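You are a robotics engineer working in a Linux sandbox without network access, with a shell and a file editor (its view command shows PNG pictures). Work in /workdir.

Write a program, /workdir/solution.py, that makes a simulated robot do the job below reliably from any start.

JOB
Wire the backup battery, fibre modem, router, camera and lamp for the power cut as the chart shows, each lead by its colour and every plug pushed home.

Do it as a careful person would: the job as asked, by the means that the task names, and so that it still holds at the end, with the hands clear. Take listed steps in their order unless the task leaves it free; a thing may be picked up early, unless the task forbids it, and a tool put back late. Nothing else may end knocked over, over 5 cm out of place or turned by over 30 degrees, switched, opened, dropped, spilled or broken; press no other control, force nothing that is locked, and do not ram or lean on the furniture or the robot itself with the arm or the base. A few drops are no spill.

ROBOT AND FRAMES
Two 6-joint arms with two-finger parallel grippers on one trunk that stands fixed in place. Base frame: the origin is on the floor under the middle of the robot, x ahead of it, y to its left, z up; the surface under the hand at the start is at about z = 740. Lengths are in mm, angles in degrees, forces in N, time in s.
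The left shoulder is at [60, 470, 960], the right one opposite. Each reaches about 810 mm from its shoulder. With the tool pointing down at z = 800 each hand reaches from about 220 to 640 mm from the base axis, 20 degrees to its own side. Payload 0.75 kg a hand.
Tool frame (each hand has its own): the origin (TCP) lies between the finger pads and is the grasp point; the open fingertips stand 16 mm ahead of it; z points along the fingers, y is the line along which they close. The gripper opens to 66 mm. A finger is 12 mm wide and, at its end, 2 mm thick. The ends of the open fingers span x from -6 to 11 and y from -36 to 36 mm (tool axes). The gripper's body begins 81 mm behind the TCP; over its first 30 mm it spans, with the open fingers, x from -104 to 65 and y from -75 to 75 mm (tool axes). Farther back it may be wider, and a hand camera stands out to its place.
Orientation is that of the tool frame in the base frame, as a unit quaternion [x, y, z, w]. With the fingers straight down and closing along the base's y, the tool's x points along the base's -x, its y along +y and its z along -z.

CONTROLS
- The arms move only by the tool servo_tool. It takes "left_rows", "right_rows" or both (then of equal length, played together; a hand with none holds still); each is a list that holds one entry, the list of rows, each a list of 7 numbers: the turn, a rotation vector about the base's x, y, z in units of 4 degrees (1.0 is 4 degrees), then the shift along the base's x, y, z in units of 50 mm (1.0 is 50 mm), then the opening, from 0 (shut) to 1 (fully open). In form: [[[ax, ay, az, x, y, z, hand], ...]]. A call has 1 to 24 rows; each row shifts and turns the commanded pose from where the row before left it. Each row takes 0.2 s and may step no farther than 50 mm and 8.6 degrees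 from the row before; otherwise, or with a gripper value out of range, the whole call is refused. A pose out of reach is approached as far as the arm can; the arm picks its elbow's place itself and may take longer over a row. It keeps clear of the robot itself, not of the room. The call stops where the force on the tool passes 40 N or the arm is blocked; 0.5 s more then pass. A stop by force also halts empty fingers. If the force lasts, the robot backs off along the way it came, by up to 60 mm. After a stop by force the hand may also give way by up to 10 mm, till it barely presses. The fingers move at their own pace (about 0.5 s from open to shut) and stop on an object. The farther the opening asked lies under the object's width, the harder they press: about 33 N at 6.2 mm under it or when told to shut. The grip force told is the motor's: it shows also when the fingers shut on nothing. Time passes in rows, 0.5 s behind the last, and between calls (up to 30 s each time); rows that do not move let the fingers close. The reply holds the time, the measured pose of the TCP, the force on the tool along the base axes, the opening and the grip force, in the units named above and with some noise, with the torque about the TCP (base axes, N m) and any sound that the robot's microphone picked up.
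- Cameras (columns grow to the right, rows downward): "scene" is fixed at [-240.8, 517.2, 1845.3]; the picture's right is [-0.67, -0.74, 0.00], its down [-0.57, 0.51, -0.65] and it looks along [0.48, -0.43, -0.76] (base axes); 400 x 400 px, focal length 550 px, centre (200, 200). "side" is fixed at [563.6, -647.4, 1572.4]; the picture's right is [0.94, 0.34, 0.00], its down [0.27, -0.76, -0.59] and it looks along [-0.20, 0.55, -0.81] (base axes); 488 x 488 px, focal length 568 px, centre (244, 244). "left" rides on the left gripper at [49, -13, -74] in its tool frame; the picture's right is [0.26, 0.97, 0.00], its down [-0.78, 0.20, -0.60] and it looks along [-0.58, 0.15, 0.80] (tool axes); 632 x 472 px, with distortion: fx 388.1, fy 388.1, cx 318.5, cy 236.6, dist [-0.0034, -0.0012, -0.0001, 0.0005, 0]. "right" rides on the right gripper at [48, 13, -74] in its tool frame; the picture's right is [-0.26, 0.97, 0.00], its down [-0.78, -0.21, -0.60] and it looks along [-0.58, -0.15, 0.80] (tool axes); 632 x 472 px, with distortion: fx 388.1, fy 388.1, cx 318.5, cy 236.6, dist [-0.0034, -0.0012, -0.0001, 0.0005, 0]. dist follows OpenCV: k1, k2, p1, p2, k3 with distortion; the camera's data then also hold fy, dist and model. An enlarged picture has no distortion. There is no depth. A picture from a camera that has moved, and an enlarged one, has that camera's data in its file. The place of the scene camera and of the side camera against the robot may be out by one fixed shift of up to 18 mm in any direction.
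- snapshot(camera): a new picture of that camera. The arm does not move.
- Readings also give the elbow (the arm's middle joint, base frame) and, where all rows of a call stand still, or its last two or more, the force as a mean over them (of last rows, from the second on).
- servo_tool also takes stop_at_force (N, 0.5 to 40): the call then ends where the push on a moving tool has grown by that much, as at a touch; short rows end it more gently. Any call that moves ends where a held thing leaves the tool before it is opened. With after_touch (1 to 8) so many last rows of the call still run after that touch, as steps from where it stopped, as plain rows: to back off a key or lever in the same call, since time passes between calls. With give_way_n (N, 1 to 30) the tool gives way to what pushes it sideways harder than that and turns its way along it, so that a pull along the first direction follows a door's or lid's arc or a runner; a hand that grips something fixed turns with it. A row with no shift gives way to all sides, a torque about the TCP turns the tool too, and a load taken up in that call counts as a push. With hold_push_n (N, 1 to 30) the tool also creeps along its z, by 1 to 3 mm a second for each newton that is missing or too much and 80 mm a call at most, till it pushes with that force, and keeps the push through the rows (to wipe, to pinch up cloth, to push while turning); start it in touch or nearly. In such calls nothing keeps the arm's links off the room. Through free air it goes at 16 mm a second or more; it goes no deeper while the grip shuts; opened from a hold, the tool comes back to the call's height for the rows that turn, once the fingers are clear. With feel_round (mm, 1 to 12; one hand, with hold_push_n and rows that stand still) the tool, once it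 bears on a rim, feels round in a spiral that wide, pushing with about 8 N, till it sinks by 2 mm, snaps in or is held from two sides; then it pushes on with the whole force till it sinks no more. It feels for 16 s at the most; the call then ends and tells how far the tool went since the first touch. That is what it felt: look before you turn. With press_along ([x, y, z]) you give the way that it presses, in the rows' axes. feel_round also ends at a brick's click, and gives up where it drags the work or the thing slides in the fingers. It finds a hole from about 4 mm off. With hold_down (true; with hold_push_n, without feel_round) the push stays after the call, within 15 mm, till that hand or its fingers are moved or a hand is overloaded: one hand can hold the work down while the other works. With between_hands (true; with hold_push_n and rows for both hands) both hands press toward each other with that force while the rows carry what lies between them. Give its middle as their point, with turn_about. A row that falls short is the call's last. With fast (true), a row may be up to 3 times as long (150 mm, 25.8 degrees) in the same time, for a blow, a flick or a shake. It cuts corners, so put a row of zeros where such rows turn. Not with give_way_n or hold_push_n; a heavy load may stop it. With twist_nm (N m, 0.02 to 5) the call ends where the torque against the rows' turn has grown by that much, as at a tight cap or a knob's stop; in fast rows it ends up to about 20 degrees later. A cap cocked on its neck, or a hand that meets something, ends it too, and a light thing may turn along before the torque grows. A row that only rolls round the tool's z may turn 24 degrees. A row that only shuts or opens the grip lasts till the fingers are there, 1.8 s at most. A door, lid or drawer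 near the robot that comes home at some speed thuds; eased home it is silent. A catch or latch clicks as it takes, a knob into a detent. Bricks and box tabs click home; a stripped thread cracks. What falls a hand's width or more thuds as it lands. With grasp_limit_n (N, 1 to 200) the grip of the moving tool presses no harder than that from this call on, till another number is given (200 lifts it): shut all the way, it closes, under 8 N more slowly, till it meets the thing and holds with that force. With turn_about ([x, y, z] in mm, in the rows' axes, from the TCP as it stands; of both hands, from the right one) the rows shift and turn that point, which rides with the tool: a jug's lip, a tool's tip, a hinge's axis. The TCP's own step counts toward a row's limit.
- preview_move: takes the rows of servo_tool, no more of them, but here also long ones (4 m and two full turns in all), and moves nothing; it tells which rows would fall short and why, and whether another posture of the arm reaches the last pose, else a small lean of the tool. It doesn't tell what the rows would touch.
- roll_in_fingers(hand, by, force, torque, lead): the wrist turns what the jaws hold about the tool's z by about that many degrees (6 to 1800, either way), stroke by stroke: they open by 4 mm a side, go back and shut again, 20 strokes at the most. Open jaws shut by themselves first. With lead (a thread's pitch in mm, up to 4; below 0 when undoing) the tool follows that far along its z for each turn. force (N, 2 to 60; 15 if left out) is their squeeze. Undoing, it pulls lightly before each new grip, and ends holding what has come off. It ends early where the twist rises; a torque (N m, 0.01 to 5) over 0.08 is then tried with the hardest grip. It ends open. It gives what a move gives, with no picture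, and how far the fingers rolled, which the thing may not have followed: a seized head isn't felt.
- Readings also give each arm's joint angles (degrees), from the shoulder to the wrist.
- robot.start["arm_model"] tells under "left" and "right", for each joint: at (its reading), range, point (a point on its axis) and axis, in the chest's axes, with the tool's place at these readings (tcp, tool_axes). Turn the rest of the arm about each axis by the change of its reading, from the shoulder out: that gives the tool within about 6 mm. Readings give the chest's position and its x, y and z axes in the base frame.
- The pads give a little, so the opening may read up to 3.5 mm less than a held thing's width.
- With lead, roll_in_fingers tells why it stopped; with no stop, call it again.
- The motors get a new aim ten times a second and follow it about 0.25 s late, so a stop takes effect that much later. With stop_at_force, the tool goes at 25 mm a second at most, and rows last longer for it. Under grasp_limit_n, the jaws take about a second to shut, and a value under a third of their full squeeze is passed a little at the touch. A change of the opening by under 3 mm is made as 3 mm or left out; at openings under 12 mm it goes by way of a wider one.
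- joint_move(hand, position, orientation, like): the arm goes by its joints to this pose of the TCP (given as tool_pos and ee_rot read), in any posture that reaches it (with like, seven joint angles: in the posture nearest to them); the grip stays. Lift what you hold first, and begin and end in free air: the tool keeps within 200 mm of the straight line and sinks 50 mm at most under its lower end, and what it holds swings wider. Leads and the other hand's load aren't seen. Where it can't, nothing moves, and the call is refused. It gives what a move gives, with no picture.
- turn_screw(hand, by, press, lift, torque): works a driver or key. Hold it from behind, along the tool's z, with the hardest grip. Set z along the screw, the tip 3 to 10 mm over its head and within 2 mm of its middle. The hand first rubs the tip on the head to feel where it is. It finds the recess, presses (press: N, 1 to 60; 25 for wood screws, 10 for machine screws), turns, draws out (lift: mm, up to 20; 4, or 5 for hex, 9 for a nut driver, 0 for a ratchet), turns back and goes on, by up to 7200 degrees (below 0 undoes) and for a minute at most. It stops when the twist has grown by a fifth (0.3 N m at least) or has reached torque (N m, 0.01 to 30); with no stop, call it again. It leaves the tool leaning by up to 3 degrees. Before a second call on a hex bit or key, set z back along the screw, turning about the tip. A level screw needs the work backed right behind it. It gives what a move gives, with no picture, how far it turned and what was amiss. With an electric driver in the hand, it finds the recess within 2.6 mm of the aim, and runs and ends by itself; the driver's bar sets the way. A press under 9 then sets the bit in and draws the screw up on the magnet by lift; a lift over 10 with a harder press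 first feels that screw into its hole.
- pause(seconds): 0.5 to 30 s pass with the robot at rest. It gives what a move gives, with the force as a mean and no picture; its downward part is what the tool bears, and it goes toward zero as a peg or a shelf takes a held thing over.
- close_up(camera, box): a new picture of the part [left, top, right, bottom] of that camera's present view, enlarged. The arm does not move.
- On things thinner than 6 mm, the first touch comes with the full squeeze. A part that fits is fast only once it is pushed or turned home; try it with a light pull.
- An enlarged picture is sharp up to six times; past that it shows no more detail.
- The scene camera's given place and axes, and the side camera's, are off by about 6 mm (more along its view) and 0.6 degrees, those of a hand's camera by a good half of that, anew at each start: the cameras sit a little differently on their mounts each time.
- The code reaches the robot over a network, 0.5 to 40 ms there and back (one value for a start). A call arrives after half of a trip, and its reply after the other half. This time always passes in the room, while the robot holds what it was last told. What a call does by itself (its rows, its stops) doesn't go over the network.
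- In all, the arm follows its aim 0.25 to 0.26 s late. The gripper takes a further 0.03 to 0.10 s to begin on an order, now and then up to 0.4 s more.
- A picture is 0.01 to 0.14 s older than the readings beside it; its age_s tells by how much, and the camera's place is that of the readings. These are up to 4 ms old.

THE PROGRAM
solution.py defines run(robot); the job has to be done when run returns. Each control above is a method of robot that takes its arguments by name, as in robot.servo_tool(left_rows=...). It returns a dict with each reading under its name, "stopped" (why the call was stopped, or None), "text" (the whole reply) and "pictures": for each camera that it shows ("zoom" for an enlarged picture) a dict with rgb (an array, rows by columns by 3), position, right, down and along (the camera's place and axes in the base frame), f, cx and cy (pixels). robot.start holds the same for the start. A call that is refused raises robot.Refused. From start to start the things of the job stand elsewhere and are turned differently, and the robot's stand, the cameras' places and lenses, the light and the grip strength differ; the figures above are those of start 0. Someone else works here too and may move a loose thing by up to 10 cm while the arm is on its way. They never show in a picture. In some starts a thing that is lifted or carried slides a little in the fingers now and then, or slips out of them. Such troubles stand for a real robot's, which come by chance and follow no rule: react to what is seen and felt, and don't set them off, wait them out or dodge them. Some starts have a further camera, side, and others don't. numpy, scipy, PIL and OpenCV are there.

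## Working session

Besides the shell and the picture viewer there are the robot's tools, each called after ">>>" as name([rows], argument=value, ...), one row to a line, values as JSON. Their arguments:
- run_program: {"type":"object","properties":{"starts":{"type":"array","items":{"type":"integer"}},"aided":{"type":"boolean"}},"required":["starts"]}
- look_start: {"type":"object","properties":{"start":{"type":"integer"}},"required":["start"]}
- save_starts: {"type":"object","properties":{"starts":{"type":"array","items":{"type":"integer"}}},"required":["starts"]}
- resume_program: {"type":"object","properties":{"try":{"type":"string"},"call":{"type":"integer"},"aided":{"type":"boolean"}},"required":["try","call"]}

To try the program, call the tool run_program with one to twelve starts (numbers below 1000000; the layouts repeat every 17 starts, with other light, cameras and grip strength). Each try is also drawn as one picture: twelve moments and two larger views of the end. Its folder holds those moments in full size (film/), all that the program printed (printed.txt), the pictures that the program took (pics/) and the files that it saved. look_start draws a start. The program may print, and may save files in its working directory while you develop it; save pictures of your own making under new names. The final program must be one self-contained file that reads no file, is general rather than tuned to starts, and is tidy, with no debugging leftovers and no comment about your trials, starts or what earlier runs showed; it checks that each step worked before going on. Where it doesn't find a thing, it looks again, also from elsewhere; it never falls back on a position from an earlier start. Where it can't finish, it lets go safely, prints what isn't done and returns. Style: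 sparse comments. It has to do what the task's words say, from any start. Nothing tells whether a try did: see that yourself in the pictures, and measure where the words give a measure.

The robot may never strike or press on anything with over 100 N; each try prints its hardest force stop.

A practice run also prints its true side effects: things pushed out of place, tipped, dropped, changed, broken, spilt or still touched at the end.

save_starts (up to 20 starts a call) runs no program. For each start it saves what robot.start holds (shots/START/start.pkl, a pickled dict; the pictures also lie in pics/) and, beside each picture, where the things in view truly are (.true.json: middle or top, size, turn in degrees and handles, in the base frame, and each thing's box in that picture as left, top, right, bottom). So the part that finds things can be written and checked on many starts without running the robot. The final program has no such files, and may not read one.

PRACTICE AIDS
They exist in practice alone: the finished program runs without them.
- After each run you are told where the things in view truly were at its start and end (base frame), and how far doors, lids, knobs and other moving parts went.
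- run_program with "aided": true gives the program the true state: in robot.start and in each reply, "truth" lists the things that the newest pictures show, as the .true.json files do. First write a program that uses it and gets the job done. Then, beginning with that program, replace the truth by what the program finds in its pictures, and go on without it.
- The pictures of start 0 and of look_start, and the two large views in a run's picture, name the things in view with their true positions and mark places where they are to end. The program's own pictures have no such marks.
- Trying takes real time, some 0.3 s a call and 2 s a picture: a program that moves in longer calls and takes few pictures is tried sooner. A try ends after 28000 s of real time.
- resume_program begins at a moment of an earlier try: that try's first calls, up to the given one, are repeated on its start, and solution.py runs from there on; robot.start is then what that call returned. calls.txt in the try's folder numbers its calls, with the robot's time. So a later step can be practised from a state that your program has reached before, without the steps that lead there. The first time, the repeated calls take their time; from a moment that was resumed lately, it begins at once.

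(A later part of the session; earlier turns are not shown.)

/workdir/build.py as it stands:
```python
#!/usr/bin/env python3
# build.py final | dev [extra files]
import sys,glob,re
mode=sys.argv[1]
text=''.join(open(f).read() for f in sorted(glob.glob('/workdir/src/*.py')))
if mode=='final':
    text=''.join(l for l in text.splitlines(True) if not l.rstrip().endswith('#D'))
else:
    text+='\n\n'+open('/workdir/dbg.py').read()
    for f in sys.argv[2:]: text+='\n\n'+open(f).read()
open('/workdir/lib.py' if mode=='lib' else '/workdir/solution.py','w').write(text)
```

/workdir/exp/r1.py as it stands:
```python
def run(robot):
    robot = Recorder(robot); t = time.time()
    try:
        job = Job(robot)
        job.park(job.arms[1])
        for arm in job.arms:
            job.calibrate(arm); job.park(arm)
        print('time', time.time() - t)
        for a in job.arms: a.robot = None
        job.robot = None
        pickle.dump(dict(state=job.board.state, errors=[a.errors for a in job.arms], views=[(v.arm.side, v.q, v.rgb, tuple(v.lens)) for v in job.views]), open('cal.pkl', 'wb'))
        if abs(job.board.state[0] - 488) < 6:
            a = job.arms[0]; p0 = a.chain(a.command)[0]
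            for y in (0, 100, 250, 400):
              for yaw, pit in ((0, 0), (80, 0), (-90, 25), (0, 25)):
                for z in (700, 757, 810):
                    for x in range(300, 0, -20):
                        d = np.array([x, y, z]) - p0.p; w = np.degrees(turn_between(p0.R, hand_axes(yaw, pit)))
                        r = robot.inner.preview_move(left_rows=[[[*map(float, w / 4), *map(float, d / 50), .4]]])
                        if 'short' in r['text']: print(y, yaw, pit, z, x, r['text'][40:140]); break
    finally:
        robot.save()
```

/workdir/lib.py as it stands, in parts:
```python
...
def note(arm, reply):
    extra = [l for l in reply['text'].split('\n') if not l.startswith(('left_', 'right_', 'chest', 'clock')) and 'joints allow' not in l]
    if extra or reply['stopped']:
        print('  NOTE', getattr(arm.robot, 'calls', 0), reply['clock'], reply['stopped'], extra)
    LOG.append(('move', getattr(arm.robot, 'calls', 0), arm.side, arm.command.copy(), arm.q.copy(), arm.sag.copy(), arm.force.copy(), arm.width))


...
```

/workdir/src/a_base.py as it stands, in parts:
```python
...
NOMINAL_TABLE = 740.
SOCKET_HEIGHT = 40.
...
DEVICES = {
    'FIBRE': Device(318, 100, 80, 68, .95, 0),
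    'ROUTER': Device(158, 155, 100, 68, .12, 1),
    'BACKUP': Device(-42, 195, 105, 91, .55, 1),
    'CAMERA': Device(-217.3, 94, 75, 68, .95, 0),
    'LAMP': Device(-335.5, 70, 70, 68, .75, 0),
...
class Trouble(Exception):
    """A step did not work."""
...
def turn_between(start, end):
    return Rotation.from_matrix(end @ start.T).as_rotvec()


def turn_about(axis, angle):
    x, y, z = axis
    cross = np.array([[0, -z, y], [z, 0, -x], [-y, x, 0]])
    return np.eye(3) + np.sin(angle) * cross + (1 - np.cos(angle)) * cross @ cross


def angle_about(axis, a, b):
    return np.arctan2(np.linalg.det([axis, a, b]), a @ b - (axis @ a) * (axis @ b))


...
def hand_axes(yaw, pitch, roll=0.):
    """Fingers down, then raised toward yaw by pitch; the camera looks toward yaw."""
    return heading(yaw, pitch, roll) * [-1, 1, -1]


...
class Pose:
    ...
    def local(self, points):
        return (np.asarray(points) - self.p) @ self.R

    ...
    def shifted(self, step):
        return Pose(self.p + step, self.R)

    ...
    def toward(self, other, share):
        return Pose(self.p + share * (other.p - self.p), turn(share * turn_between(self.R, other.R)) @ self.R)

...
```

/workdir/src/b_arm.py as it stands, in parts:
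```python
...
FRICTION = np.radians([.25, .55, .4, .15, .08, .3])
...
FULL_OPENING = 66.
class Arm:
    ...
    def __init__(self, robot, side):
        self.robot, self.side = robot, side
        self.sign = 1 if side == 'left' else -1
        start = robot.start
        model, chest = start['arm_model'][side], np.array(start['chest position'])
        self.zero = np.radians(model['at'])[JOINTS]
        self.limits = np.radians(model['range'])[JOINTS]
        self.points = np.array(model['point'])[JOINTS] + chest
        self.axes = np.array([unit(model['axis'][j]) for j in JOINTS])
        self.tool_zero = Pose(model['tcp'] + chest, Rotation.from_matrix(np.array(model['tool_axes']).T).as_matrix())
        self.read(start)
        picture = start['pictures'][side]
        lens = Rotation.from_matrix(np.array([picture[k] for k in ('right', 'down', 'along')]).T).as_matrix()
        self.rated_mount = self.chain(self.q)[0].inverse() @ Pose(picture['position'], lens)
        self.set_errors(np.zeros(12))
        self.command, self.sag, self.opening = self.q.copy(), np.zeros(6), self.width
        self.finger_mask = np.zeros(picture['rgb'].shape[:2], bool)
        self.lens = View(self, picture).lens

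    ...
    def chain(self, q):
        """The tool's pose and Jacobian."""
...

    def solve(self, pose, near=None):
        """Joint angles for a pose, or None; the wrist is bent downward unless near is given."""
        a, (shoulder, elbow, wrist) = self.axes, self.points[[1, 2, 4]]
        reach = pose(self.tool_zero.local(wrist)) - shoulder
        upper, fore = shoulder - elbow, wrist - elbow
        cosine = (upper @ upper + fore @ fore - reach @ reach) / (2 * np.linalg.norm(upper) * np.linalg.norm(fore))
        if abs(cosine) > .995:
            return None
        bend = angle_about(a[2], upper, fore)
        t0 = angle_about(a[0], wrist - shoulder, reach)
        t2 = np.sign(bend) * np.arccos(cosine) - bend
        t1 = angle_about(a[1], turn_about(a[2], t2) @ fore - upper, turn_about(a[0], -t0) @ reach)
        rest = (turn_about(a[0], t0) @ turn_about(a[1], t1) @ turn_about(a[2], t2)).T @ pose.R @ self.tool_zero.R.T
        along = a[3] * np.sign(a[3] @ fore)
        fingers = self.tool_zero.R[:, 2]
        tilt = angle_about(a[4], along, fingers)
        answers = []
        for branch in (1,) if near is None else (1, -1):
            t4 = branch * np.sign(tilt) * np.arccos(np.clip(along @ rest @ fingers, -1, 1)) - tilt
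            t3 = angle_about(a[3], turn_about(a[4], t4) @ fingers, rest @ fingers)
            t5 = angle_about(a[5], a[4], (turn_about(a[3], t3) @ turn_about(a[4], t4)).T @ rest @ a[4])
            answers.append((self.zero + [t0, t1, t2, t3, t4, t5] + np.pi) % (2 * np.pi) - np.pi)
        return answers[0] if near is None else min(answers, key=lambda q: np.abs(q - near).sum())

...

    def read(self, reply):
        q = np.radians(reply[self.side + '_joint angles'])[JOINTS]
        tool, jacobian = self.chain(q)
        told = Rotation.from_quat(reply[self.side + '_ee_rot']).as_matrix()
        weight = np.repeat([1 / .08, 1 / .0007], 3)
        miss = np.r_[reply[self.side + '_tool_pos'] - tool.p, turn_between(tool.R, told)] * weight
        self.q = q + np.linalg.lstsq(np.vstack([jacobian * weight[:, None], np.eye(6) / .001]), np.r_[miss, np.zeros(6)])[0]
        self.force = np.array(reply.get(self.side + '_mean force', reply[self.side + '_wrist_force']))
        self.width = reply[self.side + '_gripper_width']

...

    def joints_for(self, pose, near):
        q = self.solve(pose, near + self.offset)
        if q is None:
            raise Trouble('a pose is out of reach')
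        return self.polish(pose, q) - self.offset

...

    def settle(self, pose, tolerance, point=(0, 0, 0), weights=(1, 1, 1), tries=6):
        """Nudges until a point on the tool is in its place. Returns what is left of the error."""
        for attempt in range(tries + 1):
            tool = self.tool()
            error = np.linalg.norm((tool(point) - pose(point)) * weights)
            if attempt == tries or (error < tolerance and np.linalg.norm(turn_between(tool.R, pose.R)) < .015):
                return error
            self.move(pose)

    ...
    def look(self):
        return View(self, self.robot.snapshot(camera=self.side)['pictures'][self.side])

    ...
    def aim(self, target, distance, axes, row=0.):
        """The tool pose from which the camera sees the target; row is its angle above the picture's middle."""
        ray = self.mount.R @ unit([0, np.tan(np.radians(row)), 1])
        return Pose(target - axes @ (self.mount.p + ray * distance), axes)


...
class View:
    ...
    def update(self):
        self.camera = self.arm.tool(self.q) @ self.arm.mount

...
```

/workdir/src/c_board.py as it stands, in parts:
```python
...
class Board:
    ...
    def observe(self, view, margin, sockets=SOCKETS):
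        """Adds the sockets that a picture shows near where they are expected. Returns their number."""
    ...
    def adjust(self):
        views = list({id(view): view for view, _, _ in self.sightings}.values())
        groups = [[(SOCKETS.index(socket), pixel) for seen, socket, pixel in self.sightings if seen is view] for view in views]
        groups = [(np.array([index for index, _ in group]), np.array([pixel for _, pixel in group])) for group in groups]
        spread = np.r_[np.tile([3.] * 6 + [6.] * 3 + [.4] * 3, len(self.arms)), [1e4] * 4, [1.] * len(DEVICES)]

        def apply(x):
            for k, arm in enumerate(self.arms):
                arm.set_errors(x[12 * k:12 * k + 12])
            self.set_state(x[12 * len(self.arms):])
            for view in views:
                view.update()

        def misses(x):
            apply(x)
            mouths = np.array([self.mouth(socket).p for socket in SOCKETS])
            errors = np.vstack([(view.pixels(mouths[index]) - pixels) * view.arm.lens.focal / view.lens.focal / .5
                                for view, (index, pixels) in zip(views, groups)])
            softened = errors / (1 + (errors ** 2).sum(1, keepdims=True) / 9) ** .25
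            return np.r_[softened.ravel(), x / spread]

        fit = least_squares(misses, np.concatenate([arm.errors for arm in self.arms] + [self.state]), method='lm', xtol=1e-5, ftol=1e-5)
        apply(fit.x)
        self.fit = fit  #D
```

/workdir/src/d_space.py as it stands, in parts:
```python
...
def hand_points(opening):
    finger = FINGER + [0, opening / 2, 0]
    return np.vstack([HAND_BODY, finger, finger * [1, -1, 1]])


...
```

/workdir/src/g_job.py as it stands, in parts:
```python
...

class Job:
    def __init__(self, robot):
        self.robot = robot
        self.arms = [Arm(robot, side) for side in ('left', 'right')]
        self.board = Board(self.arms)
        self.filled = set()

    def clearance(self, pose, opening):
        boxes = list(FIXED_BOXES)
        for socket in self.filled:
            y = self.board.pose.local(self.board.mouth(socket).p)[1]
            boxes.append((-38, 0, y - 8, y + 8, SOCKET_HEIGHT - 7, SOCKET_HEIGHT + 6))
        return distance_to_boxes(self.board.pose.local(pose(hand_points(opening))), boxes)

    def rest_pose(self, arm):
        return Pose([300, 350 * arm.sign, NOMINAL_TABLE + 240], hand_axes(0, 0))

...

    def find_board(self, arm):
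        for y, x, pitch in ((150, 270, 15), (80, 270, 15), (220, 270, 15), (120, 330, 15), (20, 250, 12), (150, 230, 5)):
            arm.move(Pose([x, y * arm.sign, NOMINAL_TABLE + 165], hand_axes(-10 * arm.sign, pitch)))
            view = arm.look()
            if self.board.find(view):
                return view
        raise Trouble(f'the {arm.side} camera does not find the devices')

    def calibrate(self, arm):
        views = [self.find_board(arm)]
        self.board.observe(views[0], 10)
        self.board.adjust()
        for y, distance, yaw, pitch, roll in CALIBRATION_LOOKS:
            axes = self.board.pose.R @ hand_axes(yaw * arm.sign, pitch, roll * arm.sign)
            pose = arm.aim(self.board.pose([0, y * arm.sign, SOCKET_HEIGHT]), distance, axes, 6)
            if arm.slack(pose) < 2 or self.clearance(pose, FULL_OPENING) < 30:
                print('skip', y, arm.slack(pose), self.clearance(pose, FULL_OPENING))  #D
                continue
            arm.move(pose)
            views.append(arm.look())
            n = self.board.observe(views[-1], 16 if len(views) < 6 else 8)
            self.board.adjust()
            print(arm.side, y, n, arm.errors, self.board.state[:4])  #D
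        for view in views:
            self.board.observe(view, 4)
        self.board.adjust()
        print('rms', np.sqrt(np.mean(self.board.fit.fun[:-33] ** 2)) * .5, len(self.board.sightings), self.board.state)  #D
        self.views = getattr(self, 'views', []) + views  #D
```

>>> run_program(starts=[0,3,13,16], aided=true)

```text
start 0: the program crashed; ended at 60 s after 33 calls; force stops 0; side effects: none; picture: runs/009_start0/film.png
truly, at the start (base frame, mm): yellow lead middle [422.0, 44.0, 743.0]; yellow plug middle [397.0, 228.0, 746.0], turned 7.0 degrees; yellow plug middle [463.0, -135.0, 746.0], turned -160.0 degrees; white lead middle [426.0, -112.0, 743.0]; white plug middle [401.0, 89.0, 745.0], turned 8.0 degrees; white plug middle [454.0, -309.0, 744.0], turned -171.0 degrees; black lead middle [361.0, -13.0, 743.0]; black plug middle [346.0, 189.0, 746.0], turned 4.0 degrees; black plug middle [372.0, -216.0, 746.0], turned -176.0 degrees; green lead middle [321.0, -222.0, 743.0]; green plug middle [322.0, 4.0, 745.0], turned 0.0 degrees; green plug middle [318.0, -447.0, 744.0], turned 180.0 degrees; red lead middle [286.0, 9.0, 743.0]; red plug middle [280.0, 257.0, 746.0], turned 1.0 degrees; red plug middle [269.0, -238.0, 746.0], turned 169.0 degrees; blue lead middle [299.0, -136.0, 743.0]
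truly, at the end (base frame, mm): yellow lead middle [422.0, 44.0, 743.0]; yellow plug middle [397.0, 228.0, 746.0], turned 7.0 degrees; yellow plug middle [463.0, -135.0, 746.0], turned -160.0 degrees; white lead middle [426.0, -112.0, 743.0]; white plug middle [401.0, 89.0, 745.0], turned 8.0 degrees; white plug middle [454.0, -309.0, 744.0], turned -171.0 degrees; black lead middle [361.0, -13.0, 743.0]; black plug middle [346.0, 189.0, 746.0], turned 4.0 degrees; black plug middle [372.0, -216.0, 746.0], turned -176.0 degrees; green lead middle [321.0, -222.0, 743.0]; green plug middle [322.0, 4.0, 745.0], turned 0.0 degrees; green plug middle [318.0, -447.0, 744.0], turned 180.0 degrees; red lead middle [286.0, 9.0, 743.0]; red plug middle [280.0, 257.0, 746.0], turned 1.0 degrees; red plug middle [269.0, -238.0, 746.0], turned 169.0 degrees; blue lead middle [299.0, -136.0, 743.0]
 -3.08  0.14 -0.05 -0.02] [487.29 -40.69 737.24   0.23]
left -20 3 [ 0.    0.05  0.5  -0.44  0.29 -0.45 -1.76 -0.6  -2.85  0.15 -0.05 -0.02] [487.46 -40.65 737.15   0.24]
skip 200 30.533926876261038 25.238652578229843
skip 120 -90.0 -0.21566932295138486
left 320 2 [ 0.    0.01  0.55 -0.45  0.31 -0.5  -1.26 -0.38 -2.96  0.11 -0.12 -0.07] [487.29 -40.19 737.76   0.23]
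skip 70 -90.0 39.95814271976533
skip 240 36.1273858536218 -0.5107552463762204
left 90 3 [-0.    0.04  0.42 -0.54  0.31 -0.45 -1.33 -0.76 -2.9   0.18 -0.07 -0.03] [487.97 -40.76 737.71   0.25]
skip 300 11.292281857086056 28.512689975966822
rms 0.13719394724020975 30 [487.97 -40.76 737.71   0.25   0.     0.05  -0.05   0.     0.  ]
find right BACKUP 0.6615008115768433 [ 476.78 -101.21  764.2 ] 0.0
right 170 4 [ 1.21  2.33 -2.16 -5.4  -0.92  0.34 -2.28 -0.9   6.38 -0.14 -0.07 -0.03] [492.12 -37.25 737.92   0.72]
right 60 5 [ 2.31  0.76 -0.77 -5.44 -0.17  1.74  0.16  0.12 11.79 -0.03  0.02  0.05] [488.11 -40.7  738.09   0.27]
right 230 3 [ 1.82  1.14 -1.65 -5.16  0.43  0.74  1.97 -0.3  12.41 -0.08  0.15  0.12] [491.92 -37.54 738.27   0.7 ]
right 290 3 [ 2.24  1.12 -0.93 -5.47 -0.26  1.69  1.36  3.51 10.45  0.06 -0.02  0.02] [489.97 -39.53 738.92   0.48]
  NOTE 31 55.6 None ['right hand out of reach, approached as far as the arm can: row 8 (row 8: joint 6 at its end (1 is at the shoulder); short by 15.0 mm and 5.0 degrees)']
right 150 2 [ 2.44  0.73 -0.62 -5.77 -0.43  2.01  0.37  1.79 11.97  0.28 -0.1  -0.03] [489.01 -39.95 738.08   0.38]
  NOTE 33 59.5 None ['right hand out of reach, approached as far as the arm can: row 7 (row 7: joint 6 at its end (1 is at the shoulder); short by 8.0 mm and 3.0 degrees)']
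Traceback (most recent call last):
  File "solution.py", line 617, in run
    job.calibrate(arm); job.park(arm)
    ~~~~~~~~~~~~~^^^^^
  File "solution.py", line 563, in calibrate
    arm.move(pose)
    ~~~~~~~~^^^^^^
  File "solution.py", line 250, in move
    self.follow(path)
    ~~~~~~~~~~~^^^^^^
  File "solution.py", line 260, in follow
    self.send(commands + commands[-1:])
    ~~~~~~~~~^^^^^^^^^^^^^^^^^^^^^^^^^^
  File "solution.py", line 239, in send
    raise Trouble(f'the {self.side} arm was held up: {reply["stopped"]}')
<run_path>.Trouble: the right arm was held up: None

start 3: the program crashed; ended at 38 s after 24 calls; force stops 0; side effects: none; picture: runs/009_start3/film.png
truly, at the start (base frame, mm): yellow lead middle [515.0, 51.0, 743.0]; yellow plug middle [509.0, 236.0, 746.0], turned 2.0 degrees; yellow plug middle [518.0, -134.0, 746.0], turned 179.0 degrees; white lead middle [427.0, -144.0, 743.0]; white plug middle [443.0, 58.0, 745.0], turned -5.0 degrees; white plug middle [409.0, -343.0, 744.0], turned 175.0 degrees; black lead middle [493.0, -72.0, 743.0]; black plug middle [503.0, 131.0, 746.0], turned -5.0 degrees; black plug middle [467.0, -273.0, 746.0], turned 168.0 degrees; green lead middle [438.0, -229.0, 743.0]; green plug middle [466.0, -5.0, 745.0], turned -5.0 degrees; green plug middle [389.0, -448.0, 744.0], turned 164.0 degrees; red lead middle [406.0, -10.0, 743.0]; red plug middle [417.0, 238.0, 746.0], turned -3.0 degrees; red plug middle [394.0, -259.0, 746.0], turned 177.0 degrees; blue lead middle [296.0, -68.0, 743.0]
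truly, at the end (base frame, mm): yellow lead middle [515.0, 51.0, 743.0]; yellow plug middle [509.0, 236.0, 746.0], turned 2.0 degrees; yellow plug middle [518.0, -134.0, 746.0], turned 179.0 degrees; white lead middle [427.0, -144.0, 743.0]; white plug middle [443.0, 58.0, 745.0], turned -5.0 degrees; white plug middle [409.0, -343.0, 744.0], turned 175.0 degrees; black lead middle [493.0, -72.0, 743.0]; black plug middle [503.0, 131.0, 746.0], turned -5.0 degrees; black plug middle [467.0, -273.0, 746.0], turned 168.0 degrees; green lead middle [438.0, -229.0, 743.0]; green plug middle [466.0, -5.0, 745.0], turned -5.0 degrees; green plug middle [389.0, -448.0, 744.0], turned 164.0 degrees; red lead middle [406.0, -10.0, 743.0]; red plug middle [417.0, 238.0, 746.0], turned -3.0 degrees; red plug middle [394.0, -259.0, 746.0], turned 177.0 degrees; blue lead middle [296.0, -68.0, 743.0]
-1.51  0.68  1.5   1.67 -0.01 -0.01  0.02] [545.53 -81.14 741.61   0.71]
left 60 4 [ 0.    0.32 -0.95 -4.19  0.92 -0.42 -1.29  2.59  3.41  0.08 -0.04 -0.01] [553.15 -76.89 749.6    1.37]
left 230 4 [ 0.    0.33 -1.55 -4.12  1.43 -0.59 -3.02  3.05  2.9   0.13  0.03  0.05] [553.55 -79.59 753.03   1.22]
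left 290 3 [ 0.    0.37 -1.05 -4.24  0.92 -0.4  -1.93  2.68  4.14  0.19 -0.04 -0.01] [553.88 -78.02 749.18   1.33]
left 150 3 [ 0.    0.1  -0.42 -4.73  0.34  0.04 -1.02 -2.32  8.42  0.35  0.03  0.03] [555.71 -75.84 742.55   1.55]
left 20 5 [ 0.    0.17 -0.42 -4.72  0.29  0.08 -1.18 -2.24  8.61  0.36  0.04  0.03] [555.75 -75.85 741.78   1.57]
left -20 4 [-0.    0.2  -0.45 -4.73  0.27  0.12 -1.24 -2.11  8.51  0.4   0.06  0.05] [555.91 -76.03 741.8    1.59]
left 200 5 [ 0.    0.25 -0.5  -4.75  0.24  0.13 -1.24 -1.89  8.75  0.45  0.07  0.05] [556.27 -76.27 741.7    1.6 ]
skip 120 -90.0 5.61307099918037
left 320 2 [ 0.    0.27 -0.46 -4.75  0.18  0.14 -1.17 -1.75  8.91  0.48  0.06  0.05] [556.33 -76.28 741.26   1.61]
skip 70 -90.0 49.876879910320795
skip 240 26.631265488141214 8.626553182571108
skip 90 -90.0 74.08888644916583
left 300 1 [-0.    0.27 -0.49 -4.74  0.21  0.13 -1.19 -1.71  8.89  0.48  0.06  0.05] [556.31 -76.28 741.37   1.61]
rms 0.1670883623597963 39 [556.31 -76.28 741.37   1.61  -0.29   0.09   0.01   0.19   0.  ]
Traceback (most recent call last):
  File "solution.py", line 617, in run
    job.calibrate(arm); job.park(arm)
                        ~~~~~~~~^^^^^
  File "solution.py", line 543, in park
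    arm.move(self.rest_pose(arm))
    ~~~~~~~~^^^^^^^^^^^^^^^^^^^^^
  File "solution.py", line 250, in move
    self.follow(path)
    ~~~~~~~~~~~^^^^^^
  File "solution.py", line 260, in follow
    self.send(commands + commands[-1:])
    ~~~~~~~~~^^^^^^^^^^^^^^^^^^^^^^^^^^
  File "solution.py", line 233, in send
    reply = self.robot.servo_tool(**{self.side + '_rows': [np.clip(rows, -3, 3).tolist()]}, **options)
  File "solution.py", line 597, in call
    reply = getattr(self.inner, name)(**kw)
Refused: row 3 steps farther than a row can; nothing moved

start 13: the program crashed; ended at 26 s after 16 calls; force stops 0; side effects: none; picture: runs/009_start13/film.png
truly, at the start (base frame, mm): yellow lead middle [444.0, -15.0, 743.0]; yellow plug middle [452.0, 169.0, 746.0], turned -5.0 degrees; yellow plug middle [456.0, -199.0, 746.0], turned -171.0 degrees; white lead middle [441.0, -231.0, 743.0]; white plug middle [467.0, -31.0, 745.0], turned -10.0 degrees; white plug middle [423.0, -430.0, 744.0], turned 177.0 degrees; black lead middle [396.0, -130.0, 743.0]; black plug middle [340.0, 65.0, 746.0], turned 16.0 degrees; black plug middle [449.0, -327.0, 746.0], turned -165.0 degrees; green lead middle [330.0, -331.0, 743.0]; green plug middle [338.0, -105.0, 745.0], turned -2.0 degrees; green plug middle [321.0, -555.0, 744.0], turned -178.0 degrees; red lead middle [264.0, -85.0, 743.0]; red plug middle [238.0, 163.0, 746.0], turned 4.0 degrees; red plug middle [291.0, -332.0, 746.0], turned -174.0 degrees; blue lead middle [295.0, -199.0, 743.0]
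truly, at the end (base frame, mm): yellow lead middle [444.0, -15.0, 743.0]; yellow plug middle [452.0, 169.0, 746.0], turned -5.0 degrees; yellow plug middle [456.0, -199.0, 746.0], turned -171.0 degrees; white lead middle [441.0, -231.0, 743.0]; white plug middle [467.0, -31.0, 745.0], turned -10.0 degrees; white plug middle [423.0, -430.0, 744.0], turned 177.0 degrees; black lead middle [396.0, -130.0, 743.0]; black plug middle [340.0, 65.0, 746.0], turned 16.0 degrees; black plug middle [449.0, -327.0, 746.0], turned -165.0 degrees; green lead middle [330.0, -331.0, 743.0]; green plug middle [338.0, -105.0, 745.0], turned -2.0 degrees; green plug middle [321.0, -555.0, 744.0], turned -178.0 degrees; red lead middle [264.0, -85.0, 743.0]; red plug middle [238.0, 163.0, 746.0], turned 4.0 degrees; red plug middle [291.0, -332.0, 746.0], turned -174.0 degrees; blue lead middle [295.0, -199.0, 743.0]
find left ROUTER 0.598345160484314 [497.25  16.66 773.7 ] 0.0
find left ROUTER 0.8084906339645386 [494.61  18.75 775.3 ] 0.0
left 170 3 [ 0.    0.09 -0.32 -0.84  0.02 -0.12  0.15  0.14  0.24  0.02 -0.    0.  ] [ 490.51 -140.41  743.31   -0.63]
left 60 4 [ 0.   -0.08 -0.17 -1.67  0.15  0.98 -1.5  -0.5  -0.87  0.16 -0.05 -0.05] [ 494.93 -137.87  746.65    0.22]
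left 230 4 [ 0.   -0.05  0.16 -1.97 -0.37  1.42 -0.84  0.09 -0.44  0.37  0.03 -0.  ] [ 496.52 -136.32  745.05    0.43]
left 290 3 [ 0.   -0.02  0.01 -1.84 -0.14  1.29 -0.4  -1.95  1.18  0.43 -0.08 -0.09] [ 495.83 -136.66  742.19    0.41]
left 150 3 [ 0.   -0.04  0.19 -1.97 -0.39  1.47 -0.83 -3.46  2.41  0.49  0.01 -0.02] [ 496.77 -136.62  739.49    0.5 ]
Traceback (most recent call last):
  File "solution.py", line 617, in run
    job.calibrate(arm); job.park(arm)
    ~~~~~~~~~~~~~^^^^^
  File "solution.py", line 563, in calibrate
    arm.move(pose)
    ~~~~~~~~^^^^^^
  File "solution.py", line 250, in move
    self.follow(path)
    ~~~~~~~~~~~^^^^^^
  File "solution.py", line 260, in follow
    self.send(commands + commands[-1:])
    ~~~~~~~~~^^^^^^^^^^^^^^^^^^^^^^^^^^
  File "solution.py", line 233, in send
    reply = self.robot.servo_tool(**{self.side + '_rows': [np.clip(rows, -3, 3).tolist()]}, **options)
  File "solution.py", line 597, in call
    reply = getattr(self.inner, name)(**kw)
Refused: row 1 steps farther than a row can; nothing moved

start 16: the program crashed; ended at 0 s after 1 calls; force stops 0; side effects: none; picture: runs/009_start16/film.png
truly, at the start (base frame, mm): yellow lead middle [495.0, 21.0, 743.0]; yellow plug middle [487.0, 206.0, 746.0], turned 1.0 degrees; yellow plug middle [503.0, -164.0, 746.0], turned -177.0 degrees; white lead middle [465.0, -277.0, 744.0]; white plug middle [518.0, -83.0, 746.0], turned -23.0 degrees; white plug middle [426.0, -473.0, 744.0], turned 170.0 degrees; black lead middle [478.0, -93.0, 745.0]; black plug middle [532.0, 102.0, 746.0], turned -9.0 degrees; black plug middle [417.0, -286.0, 746.0], turned 169.0 degrees; green lead middle [367.0, -266.0, 743.0]; green plug middle [379.0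, -40.0, 745.0], turned -3.0 degrees; green plug middle [352.0, -490.0, 744.0], turned 177.0 degrees; red lead middle [460.0, -84.0, 743.0]; red plug middle [457.0, 164.0, 746.0], turned 0.0 degrees; red plug middle [465.0, -332.0, 746.0], turned -172.0 degrees; blue lead middle [346.0, -124.0, 743.0]
truly, at the end (base frame, mm): yellow lead middle [495.0, 21.0, 743.0]; yellow plug middle [487.0, 206.0, 746.0], turned 1.0 degrees; yellow plug middle [503.0, -164.0, 746.0], turned -177.0 degrees; white lead middle [465.0, -277.0, 744.0]; white plug middle [518.0, -83.0, 746.0], turned -23.0 degrees; white plug middle [426.0, -473.0, 744.0], turned 170.0 degrees; black lead middle [478.0, -93.0, 745.0]; black plug middle [532.0, 102.0, 746.0], turned -9.0 degrees; black plug middle [417.0, -286.0, 746.0], turned 169.0 degrees; green lead middle [367.0, -266.0, 743.0]; green plug middle [379.0, -40.0, 745.0], turned -3.0 degrees; green plug middle [352.0, -490.0, 744.0], turned 177.0 degrees; red lead middle [460.0, -84.0, 743.0]; red plug middle [457.0, 164.0, 746.0], turned 0.0 degrees; red plug middle [465.0, -332.0, 746.0], turned -172.0 degrees; blue lead middle [346.0, -124.0, 743.0]
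Traceback (most recent call last):
  File "solution.py", line 615, in run
    job.park(job.arms[1])
    ~~~~~~~~^^^^^^^^^^^^^
  File "solution.py", line 543, in park
    arm.move(self.rest_pose(arm))
    ~~~~~~~~^^^^^^^^^^^^^^^^^^^^^
  File "solution.py", line 250, in move
    self.follow(path)
    ~~~~~~~~~~~^^^^^^
  File "solution.py", line 260, in follow
    self.send(commands + commands[-1:])
    ~~~~~~~~~^^^^^^^^^^^^^^^^^^^^^^^^^^
  File "solution.py", line 233, in send
    reply = self.robot.servo_tool(**{self.side + '_rows': [np.clip(rows, -3, 3).tolist()]}, **options)
  File "solution.py", line 597, in call
    reply = getattr(self.inner, name)(**kw)
Refused: 1.0015151515151515 is not a number from 0 to 1
```

```bash
cd /workdir && python3 - <<'E'
s=open('src/b_arm.py').read()
s=s.replace("self.q.copy(), np.zeros(6), self.width","self.q.copy(), np.zeros(6), min(self.width, FULL_OPENING)")
old=s[s.index("    def solve(self"):s.index("    def read(self")]
new='''    def solve(self, pose):
        """Joint readings that put the tool at a pose, with the wrist bent the usual way; None if out of reach."""
        a, (shoulder, elbow, wrist) = self.axes, self.points[[1, 2, 4]]
        reach = pose(self.tool_zero.local(wrist)) - shoulder
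        upper, fore, fingers = shoulder - elbow, wrist - elbow, self.tool_zero.R[:, 2]
        cosine = (upper @ upper + fore @ fore - reach @ reach) / (2 * np.linalg.norm(upper) * np.linalg.norm(fore))
        if abs(cosine) > .995:
            return None
        bend, along = angle_about(a[2], upper, fore), a[3] * np.sign(a[3] @ fore)
        t0 = angle_about(a[0], wrist - shoulder, reach)
        t2 = np.sign(bend) * np.arccos(cosine) - bend
        t1 = angle_about(a[1], turn_about(a[2], t2) @ fore - upper, turn_about(a[0], -t0) @ reach)
        rest = (turn_about(a[0], t0) @ turn_about(a[1], t1) @ turn_about(a[2], t2)).T @ pose.R @ self.tool_zero.R.T
        tilt = angle_about(a[4], along, fingers)
        t4 = np.sign(tilt) * np.arccos(np.clip(along @ rest @ fingers, -1, 1)) - tilt
        t3 = angle_about(a[3], turn_about(a[4], t4) @ fingers, rest @ fingers)
        t5 = angle_about(a[5], a[4], (turn_about(a[3], t3) @ turn_about(a[4], t4)).T @ rest @ a[4])
        return (self.zero + [t0, t1, t2, t3, t4, t5] - self.offset + np.pi) % (2 * np.pi) - np.pi

    def slack(self, pose):
        """How many degrees a pose keeps from the joints' limits and from a straight elbow or wrist."""
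        q = self.solve(pose)
        if q is None:
            return -90.
        room = np.degrees(np.minimum(q - self.limits[:, 0], self.limits[:, 1] - q))
        q = np.degrees(q)
        return min(room.min() - 2, 146 - q[2], q[2] - 20, q[4] - 6, 150 - abs(q[3]))

'''
s=s.replace(old,new)
old=s[s.index("    def joints_for(self"):s.index("    def settle(self")]
new='''    def joints_for(self, pose):
        q = self.solve(pose)
        if q is None:
            raise Trouble('a pose is out of reach')
        tool, jacobian = self.chain(q + self.offset)
        return q + np.linalg.lstsq(jacobian, np.r_[pose.p - tool.p, turn_between(tool.R, pose.R)], rcond=1e-5)[0]

    def between(self, start, end, step):
        """Joint angles after start up to end, in steps that fit a row."""
        a, b = self.chain(start)[0], self.chain(end)[0]
        count = int(1 + max(np.linalg.norm(b.p - a.p) / step, np.degrees(np.abs(end - start).sum()) / 16,
                            np.degrees(np.linalg.norm(turn_between(a.R, b.R))) / 6.5))
        return [start + (end - start) * k / count for k in range(1, count + 1)]

    def route(self, poses, step=35., q=None):
        """A joint path along straight lines through the poses; awkward stretches are bridged by the joints."""
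        path = [self.q if q is None else q]
        start = self.tool(path[0])
        for pose in poses:
            count = int(1 + max(np.linalg.norm(pose.p - start.p) / step, np.linalg.norm(turn_between(start.R, pose.R)) / .11))
            on_the_way = [start.toward(pose, k / count) for k in range(1, count)]
            for stop in [stop for stop in on_the_way if self.slack(stop) > 0] + [pose]:
                path += self.between(path[-1], self.joints_for(stop), step * 1.2)
            start = pose
        return path

    def send(self, commands, **options):
        """Plays joint commands as rows. Returns the reply; raises Trouble if the arm was held up."""
        commands = [q for a, b in zip([self.command] + commands, commands) for q in self.between(a, b, 45)]
        for first in range(0, len(commands), 24):
            batch = commands[first:first + 24]
            poses = [self.chain(q)[0] for q in [self.command] + batch]
            rows = np.array([[*np.degrees(turn_between(a.R, b.R)) / 4, *(b.p - a.p) / 50, self.opening / FULL_OPENING]
                             for a, b in zip(poses, poses[1:])])
            reply = self.robot.servo_tool(**{self.side + '_rows': [rows.round(9).tolist()]}, **options)
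            self.read(reply)
            self.command = batch[-1]
            note(self, reply)  #D
            if reply['stopped'] or 'out of reach' in reply['text']:
                self.command, self.sag = self.q.copy(), np.zeros(6)
                raise Trouble(f'the {self.side} arm was held up: {reply["stopped"] or "out of reach"}')
        return reply

    def move(self, *poses, step=35.):
        self.follow(self.route(poses, step))

    def follow(self, path):
        """Leads each joint by its friction the way it turns, and learns how far it sags."""
        lead, commands = self.command - self.q - self.sag, []
        for before, q in zip(path, path[1:]):
            way = np.sign(q - before) * (np.abs(q - before) > FRICTION * .05)
            lead = np.where(way, way * FRICTION, lead)
            commands.append(q + self.sag + lead)
        if len(commands) == 1:
            commands.insert(0, (self.command + commands[0]) / 2)
        self.send(commands + commands[-1:])
        moved = (self.q - path[0]) * np.sign(lead) > np.radians([.05, .05, .05, .15, .15, .2])
        self.sag = np.where(moved | (np.abs(self.q - path[0]) > .02), self.command - self.q - lead, self.sag)

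'''
s=s.replace(old,new)
open('src/b_arm.py','w').write(s)
s=open('src/c_board.py').read()
s=s.replace("[1e4] * 4, [1.] * len(DEVICES)]","[1e4, 1e4, 3, 1e4], [1.] * len(DEVICES)]\n        usual = np.zeros(len(spread))\n        usual[12 * len(self.arms) + 2] = NOMINAL_TABLE").replace("x / spread]","(x - usual) / spread]")
open('src/c_board.py','w').write(s)
s=open('src/g_job.py').read()
s="\n\n"+s[s.index("class Job"):]
old=s[s.index("    def rest_pose"):s.index("    def find_board")]
new='''    def travel(self, arm, goal, margin=12., step=35.):
        """Moves through free air, by a detour up and away from the board if the straight way is not clear."""
        start = arm.tool()
        margin = min(margin, self.clearance(start, arm.opening) - 2, self.clearance(goal, arm.opening) - 2)
        for back, up in ((0, 0), (40, 10), (0, 50), (80, 30), (50, 90), (110, 70), (0, 140), (90, 160)):
            aside = self.board.pose.R @ [-back, 0, up]
            detour = [pose.shifted(aside) for pose in (start, goal) if back + up and arm.slack(pose.shifted(aside)) > 0]
            path = arm.route(detour + [goal], step)
            lowest = min(start.p[2], goal.p[2]) - 12
            if all(tool.p[2] > lowest and self.clearance(tool, arm.opening) > margin for tool in map(arm.tool, path)):
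                return arm.follow(path)
        raise Trouble(f'no clear way for the {arm.side} arm')

    def rest_pose(self, arm):
        return Pose([300, 350 * arm.sign, NOMINAL_TABLE + 240], hand_axes(0, 0))

    def park(self, arm):
        self.travel(arm, self.rest_pose(arm))

'''
s=s.replace(old,new)
old=s[s.index("    def calibrate"):]
new='''    def calibration_poses(self, arm, count):
        """Safe poses that look at the sockets, with joint angles as different as can be."""
        random, poses = np.random.default_rng(0), []
        for y, distance, yaw, pitch, roll in random.uniform((-60, 140, -55, -10, -35), (300, 260, 55, 40, 35), (900, 5)):
            axes = self.board.pose.R @ hand_axes(yaw, pitch, roll)
            pose = arm.aim(self.board.pose([0, y * arm.sign, SOCKET_HEIGHT]), distance, axes, 6)
            sight = self.board.pose.R.T @ pose.R @ arm.mount.R[:, 2]
            if (sight[0] > .6 and sight[2] < -.25 and pose.p[1] * arm.sign > -60 and pose.p[0] > 230 and arm.slack(pose) > 8
                    and pose(hand_points(FULL_OPENING))[:, 2].min() > NOMINAL_TABLE + 50 and self.clearance(pose, FULL_OPENING) > 35):
                poses.append(pose)
        angles = np.array([arm.solve(pose) for pose in poses]) * [1.5, 2, 1.5, .7, 1.5, .7]
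        chosen = [np.linalg.norm(angles - angles.mean(0), axis=1).argmin()]
        while len(chosen) < count:
            chosen.append(np.linalg.norm(angles[:, None] - angles[chosen], axis=2).min(1).argmax())
        order = [chosen.pop(0)]
        while chosen:
            order.append(chosen.pop(np.linalg.norm(angles[chosen] - angles[order[-1]], axis=1).argmin()))
        return [poses[k] for k in order]

    def calibrate(self, arm):
        views = [self.find_board(arm)]
        for pose in self.calibration_poses(arm, 14):
            self.travel(arm, pose, 25)
            views.append(arm.look())
            n = self.board.observe(views[-1], 16)
            self.board.adjust()
            print(arm.side, n, arm.errors, self.board.state[:4], np.degrees(arm.q))  #D
        for view in views:
            view.update()
            self.board.observe(view, 4)
        self.board.adjust()
        print('rms', np.sqrt(np.mean(self.board.fit.fun[:-33] ** 2)) * .5, len(self.board.sightings), self.board.state)  #D
        self.views = getattr(self, 'views', []) + views  #D
'''
s=s.replace(old,new)
open('src/g_job.py','w').write(s)
s=open('exp/r1.py').read()
s=s.replace("job.park(job.arms[1])","job.arms[1].move(job.rest_pose(job.arms[1]))").replace("abs(job.board.state[0] - 488) < 6","abs(job.board.state[0] - 488) < 6 and abs(job.board.state[1] + 42) < 9")
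open('exp/r1.py','w').write(s)
E
./build.py dev exp/r1.py
```

```text
(no output)
```

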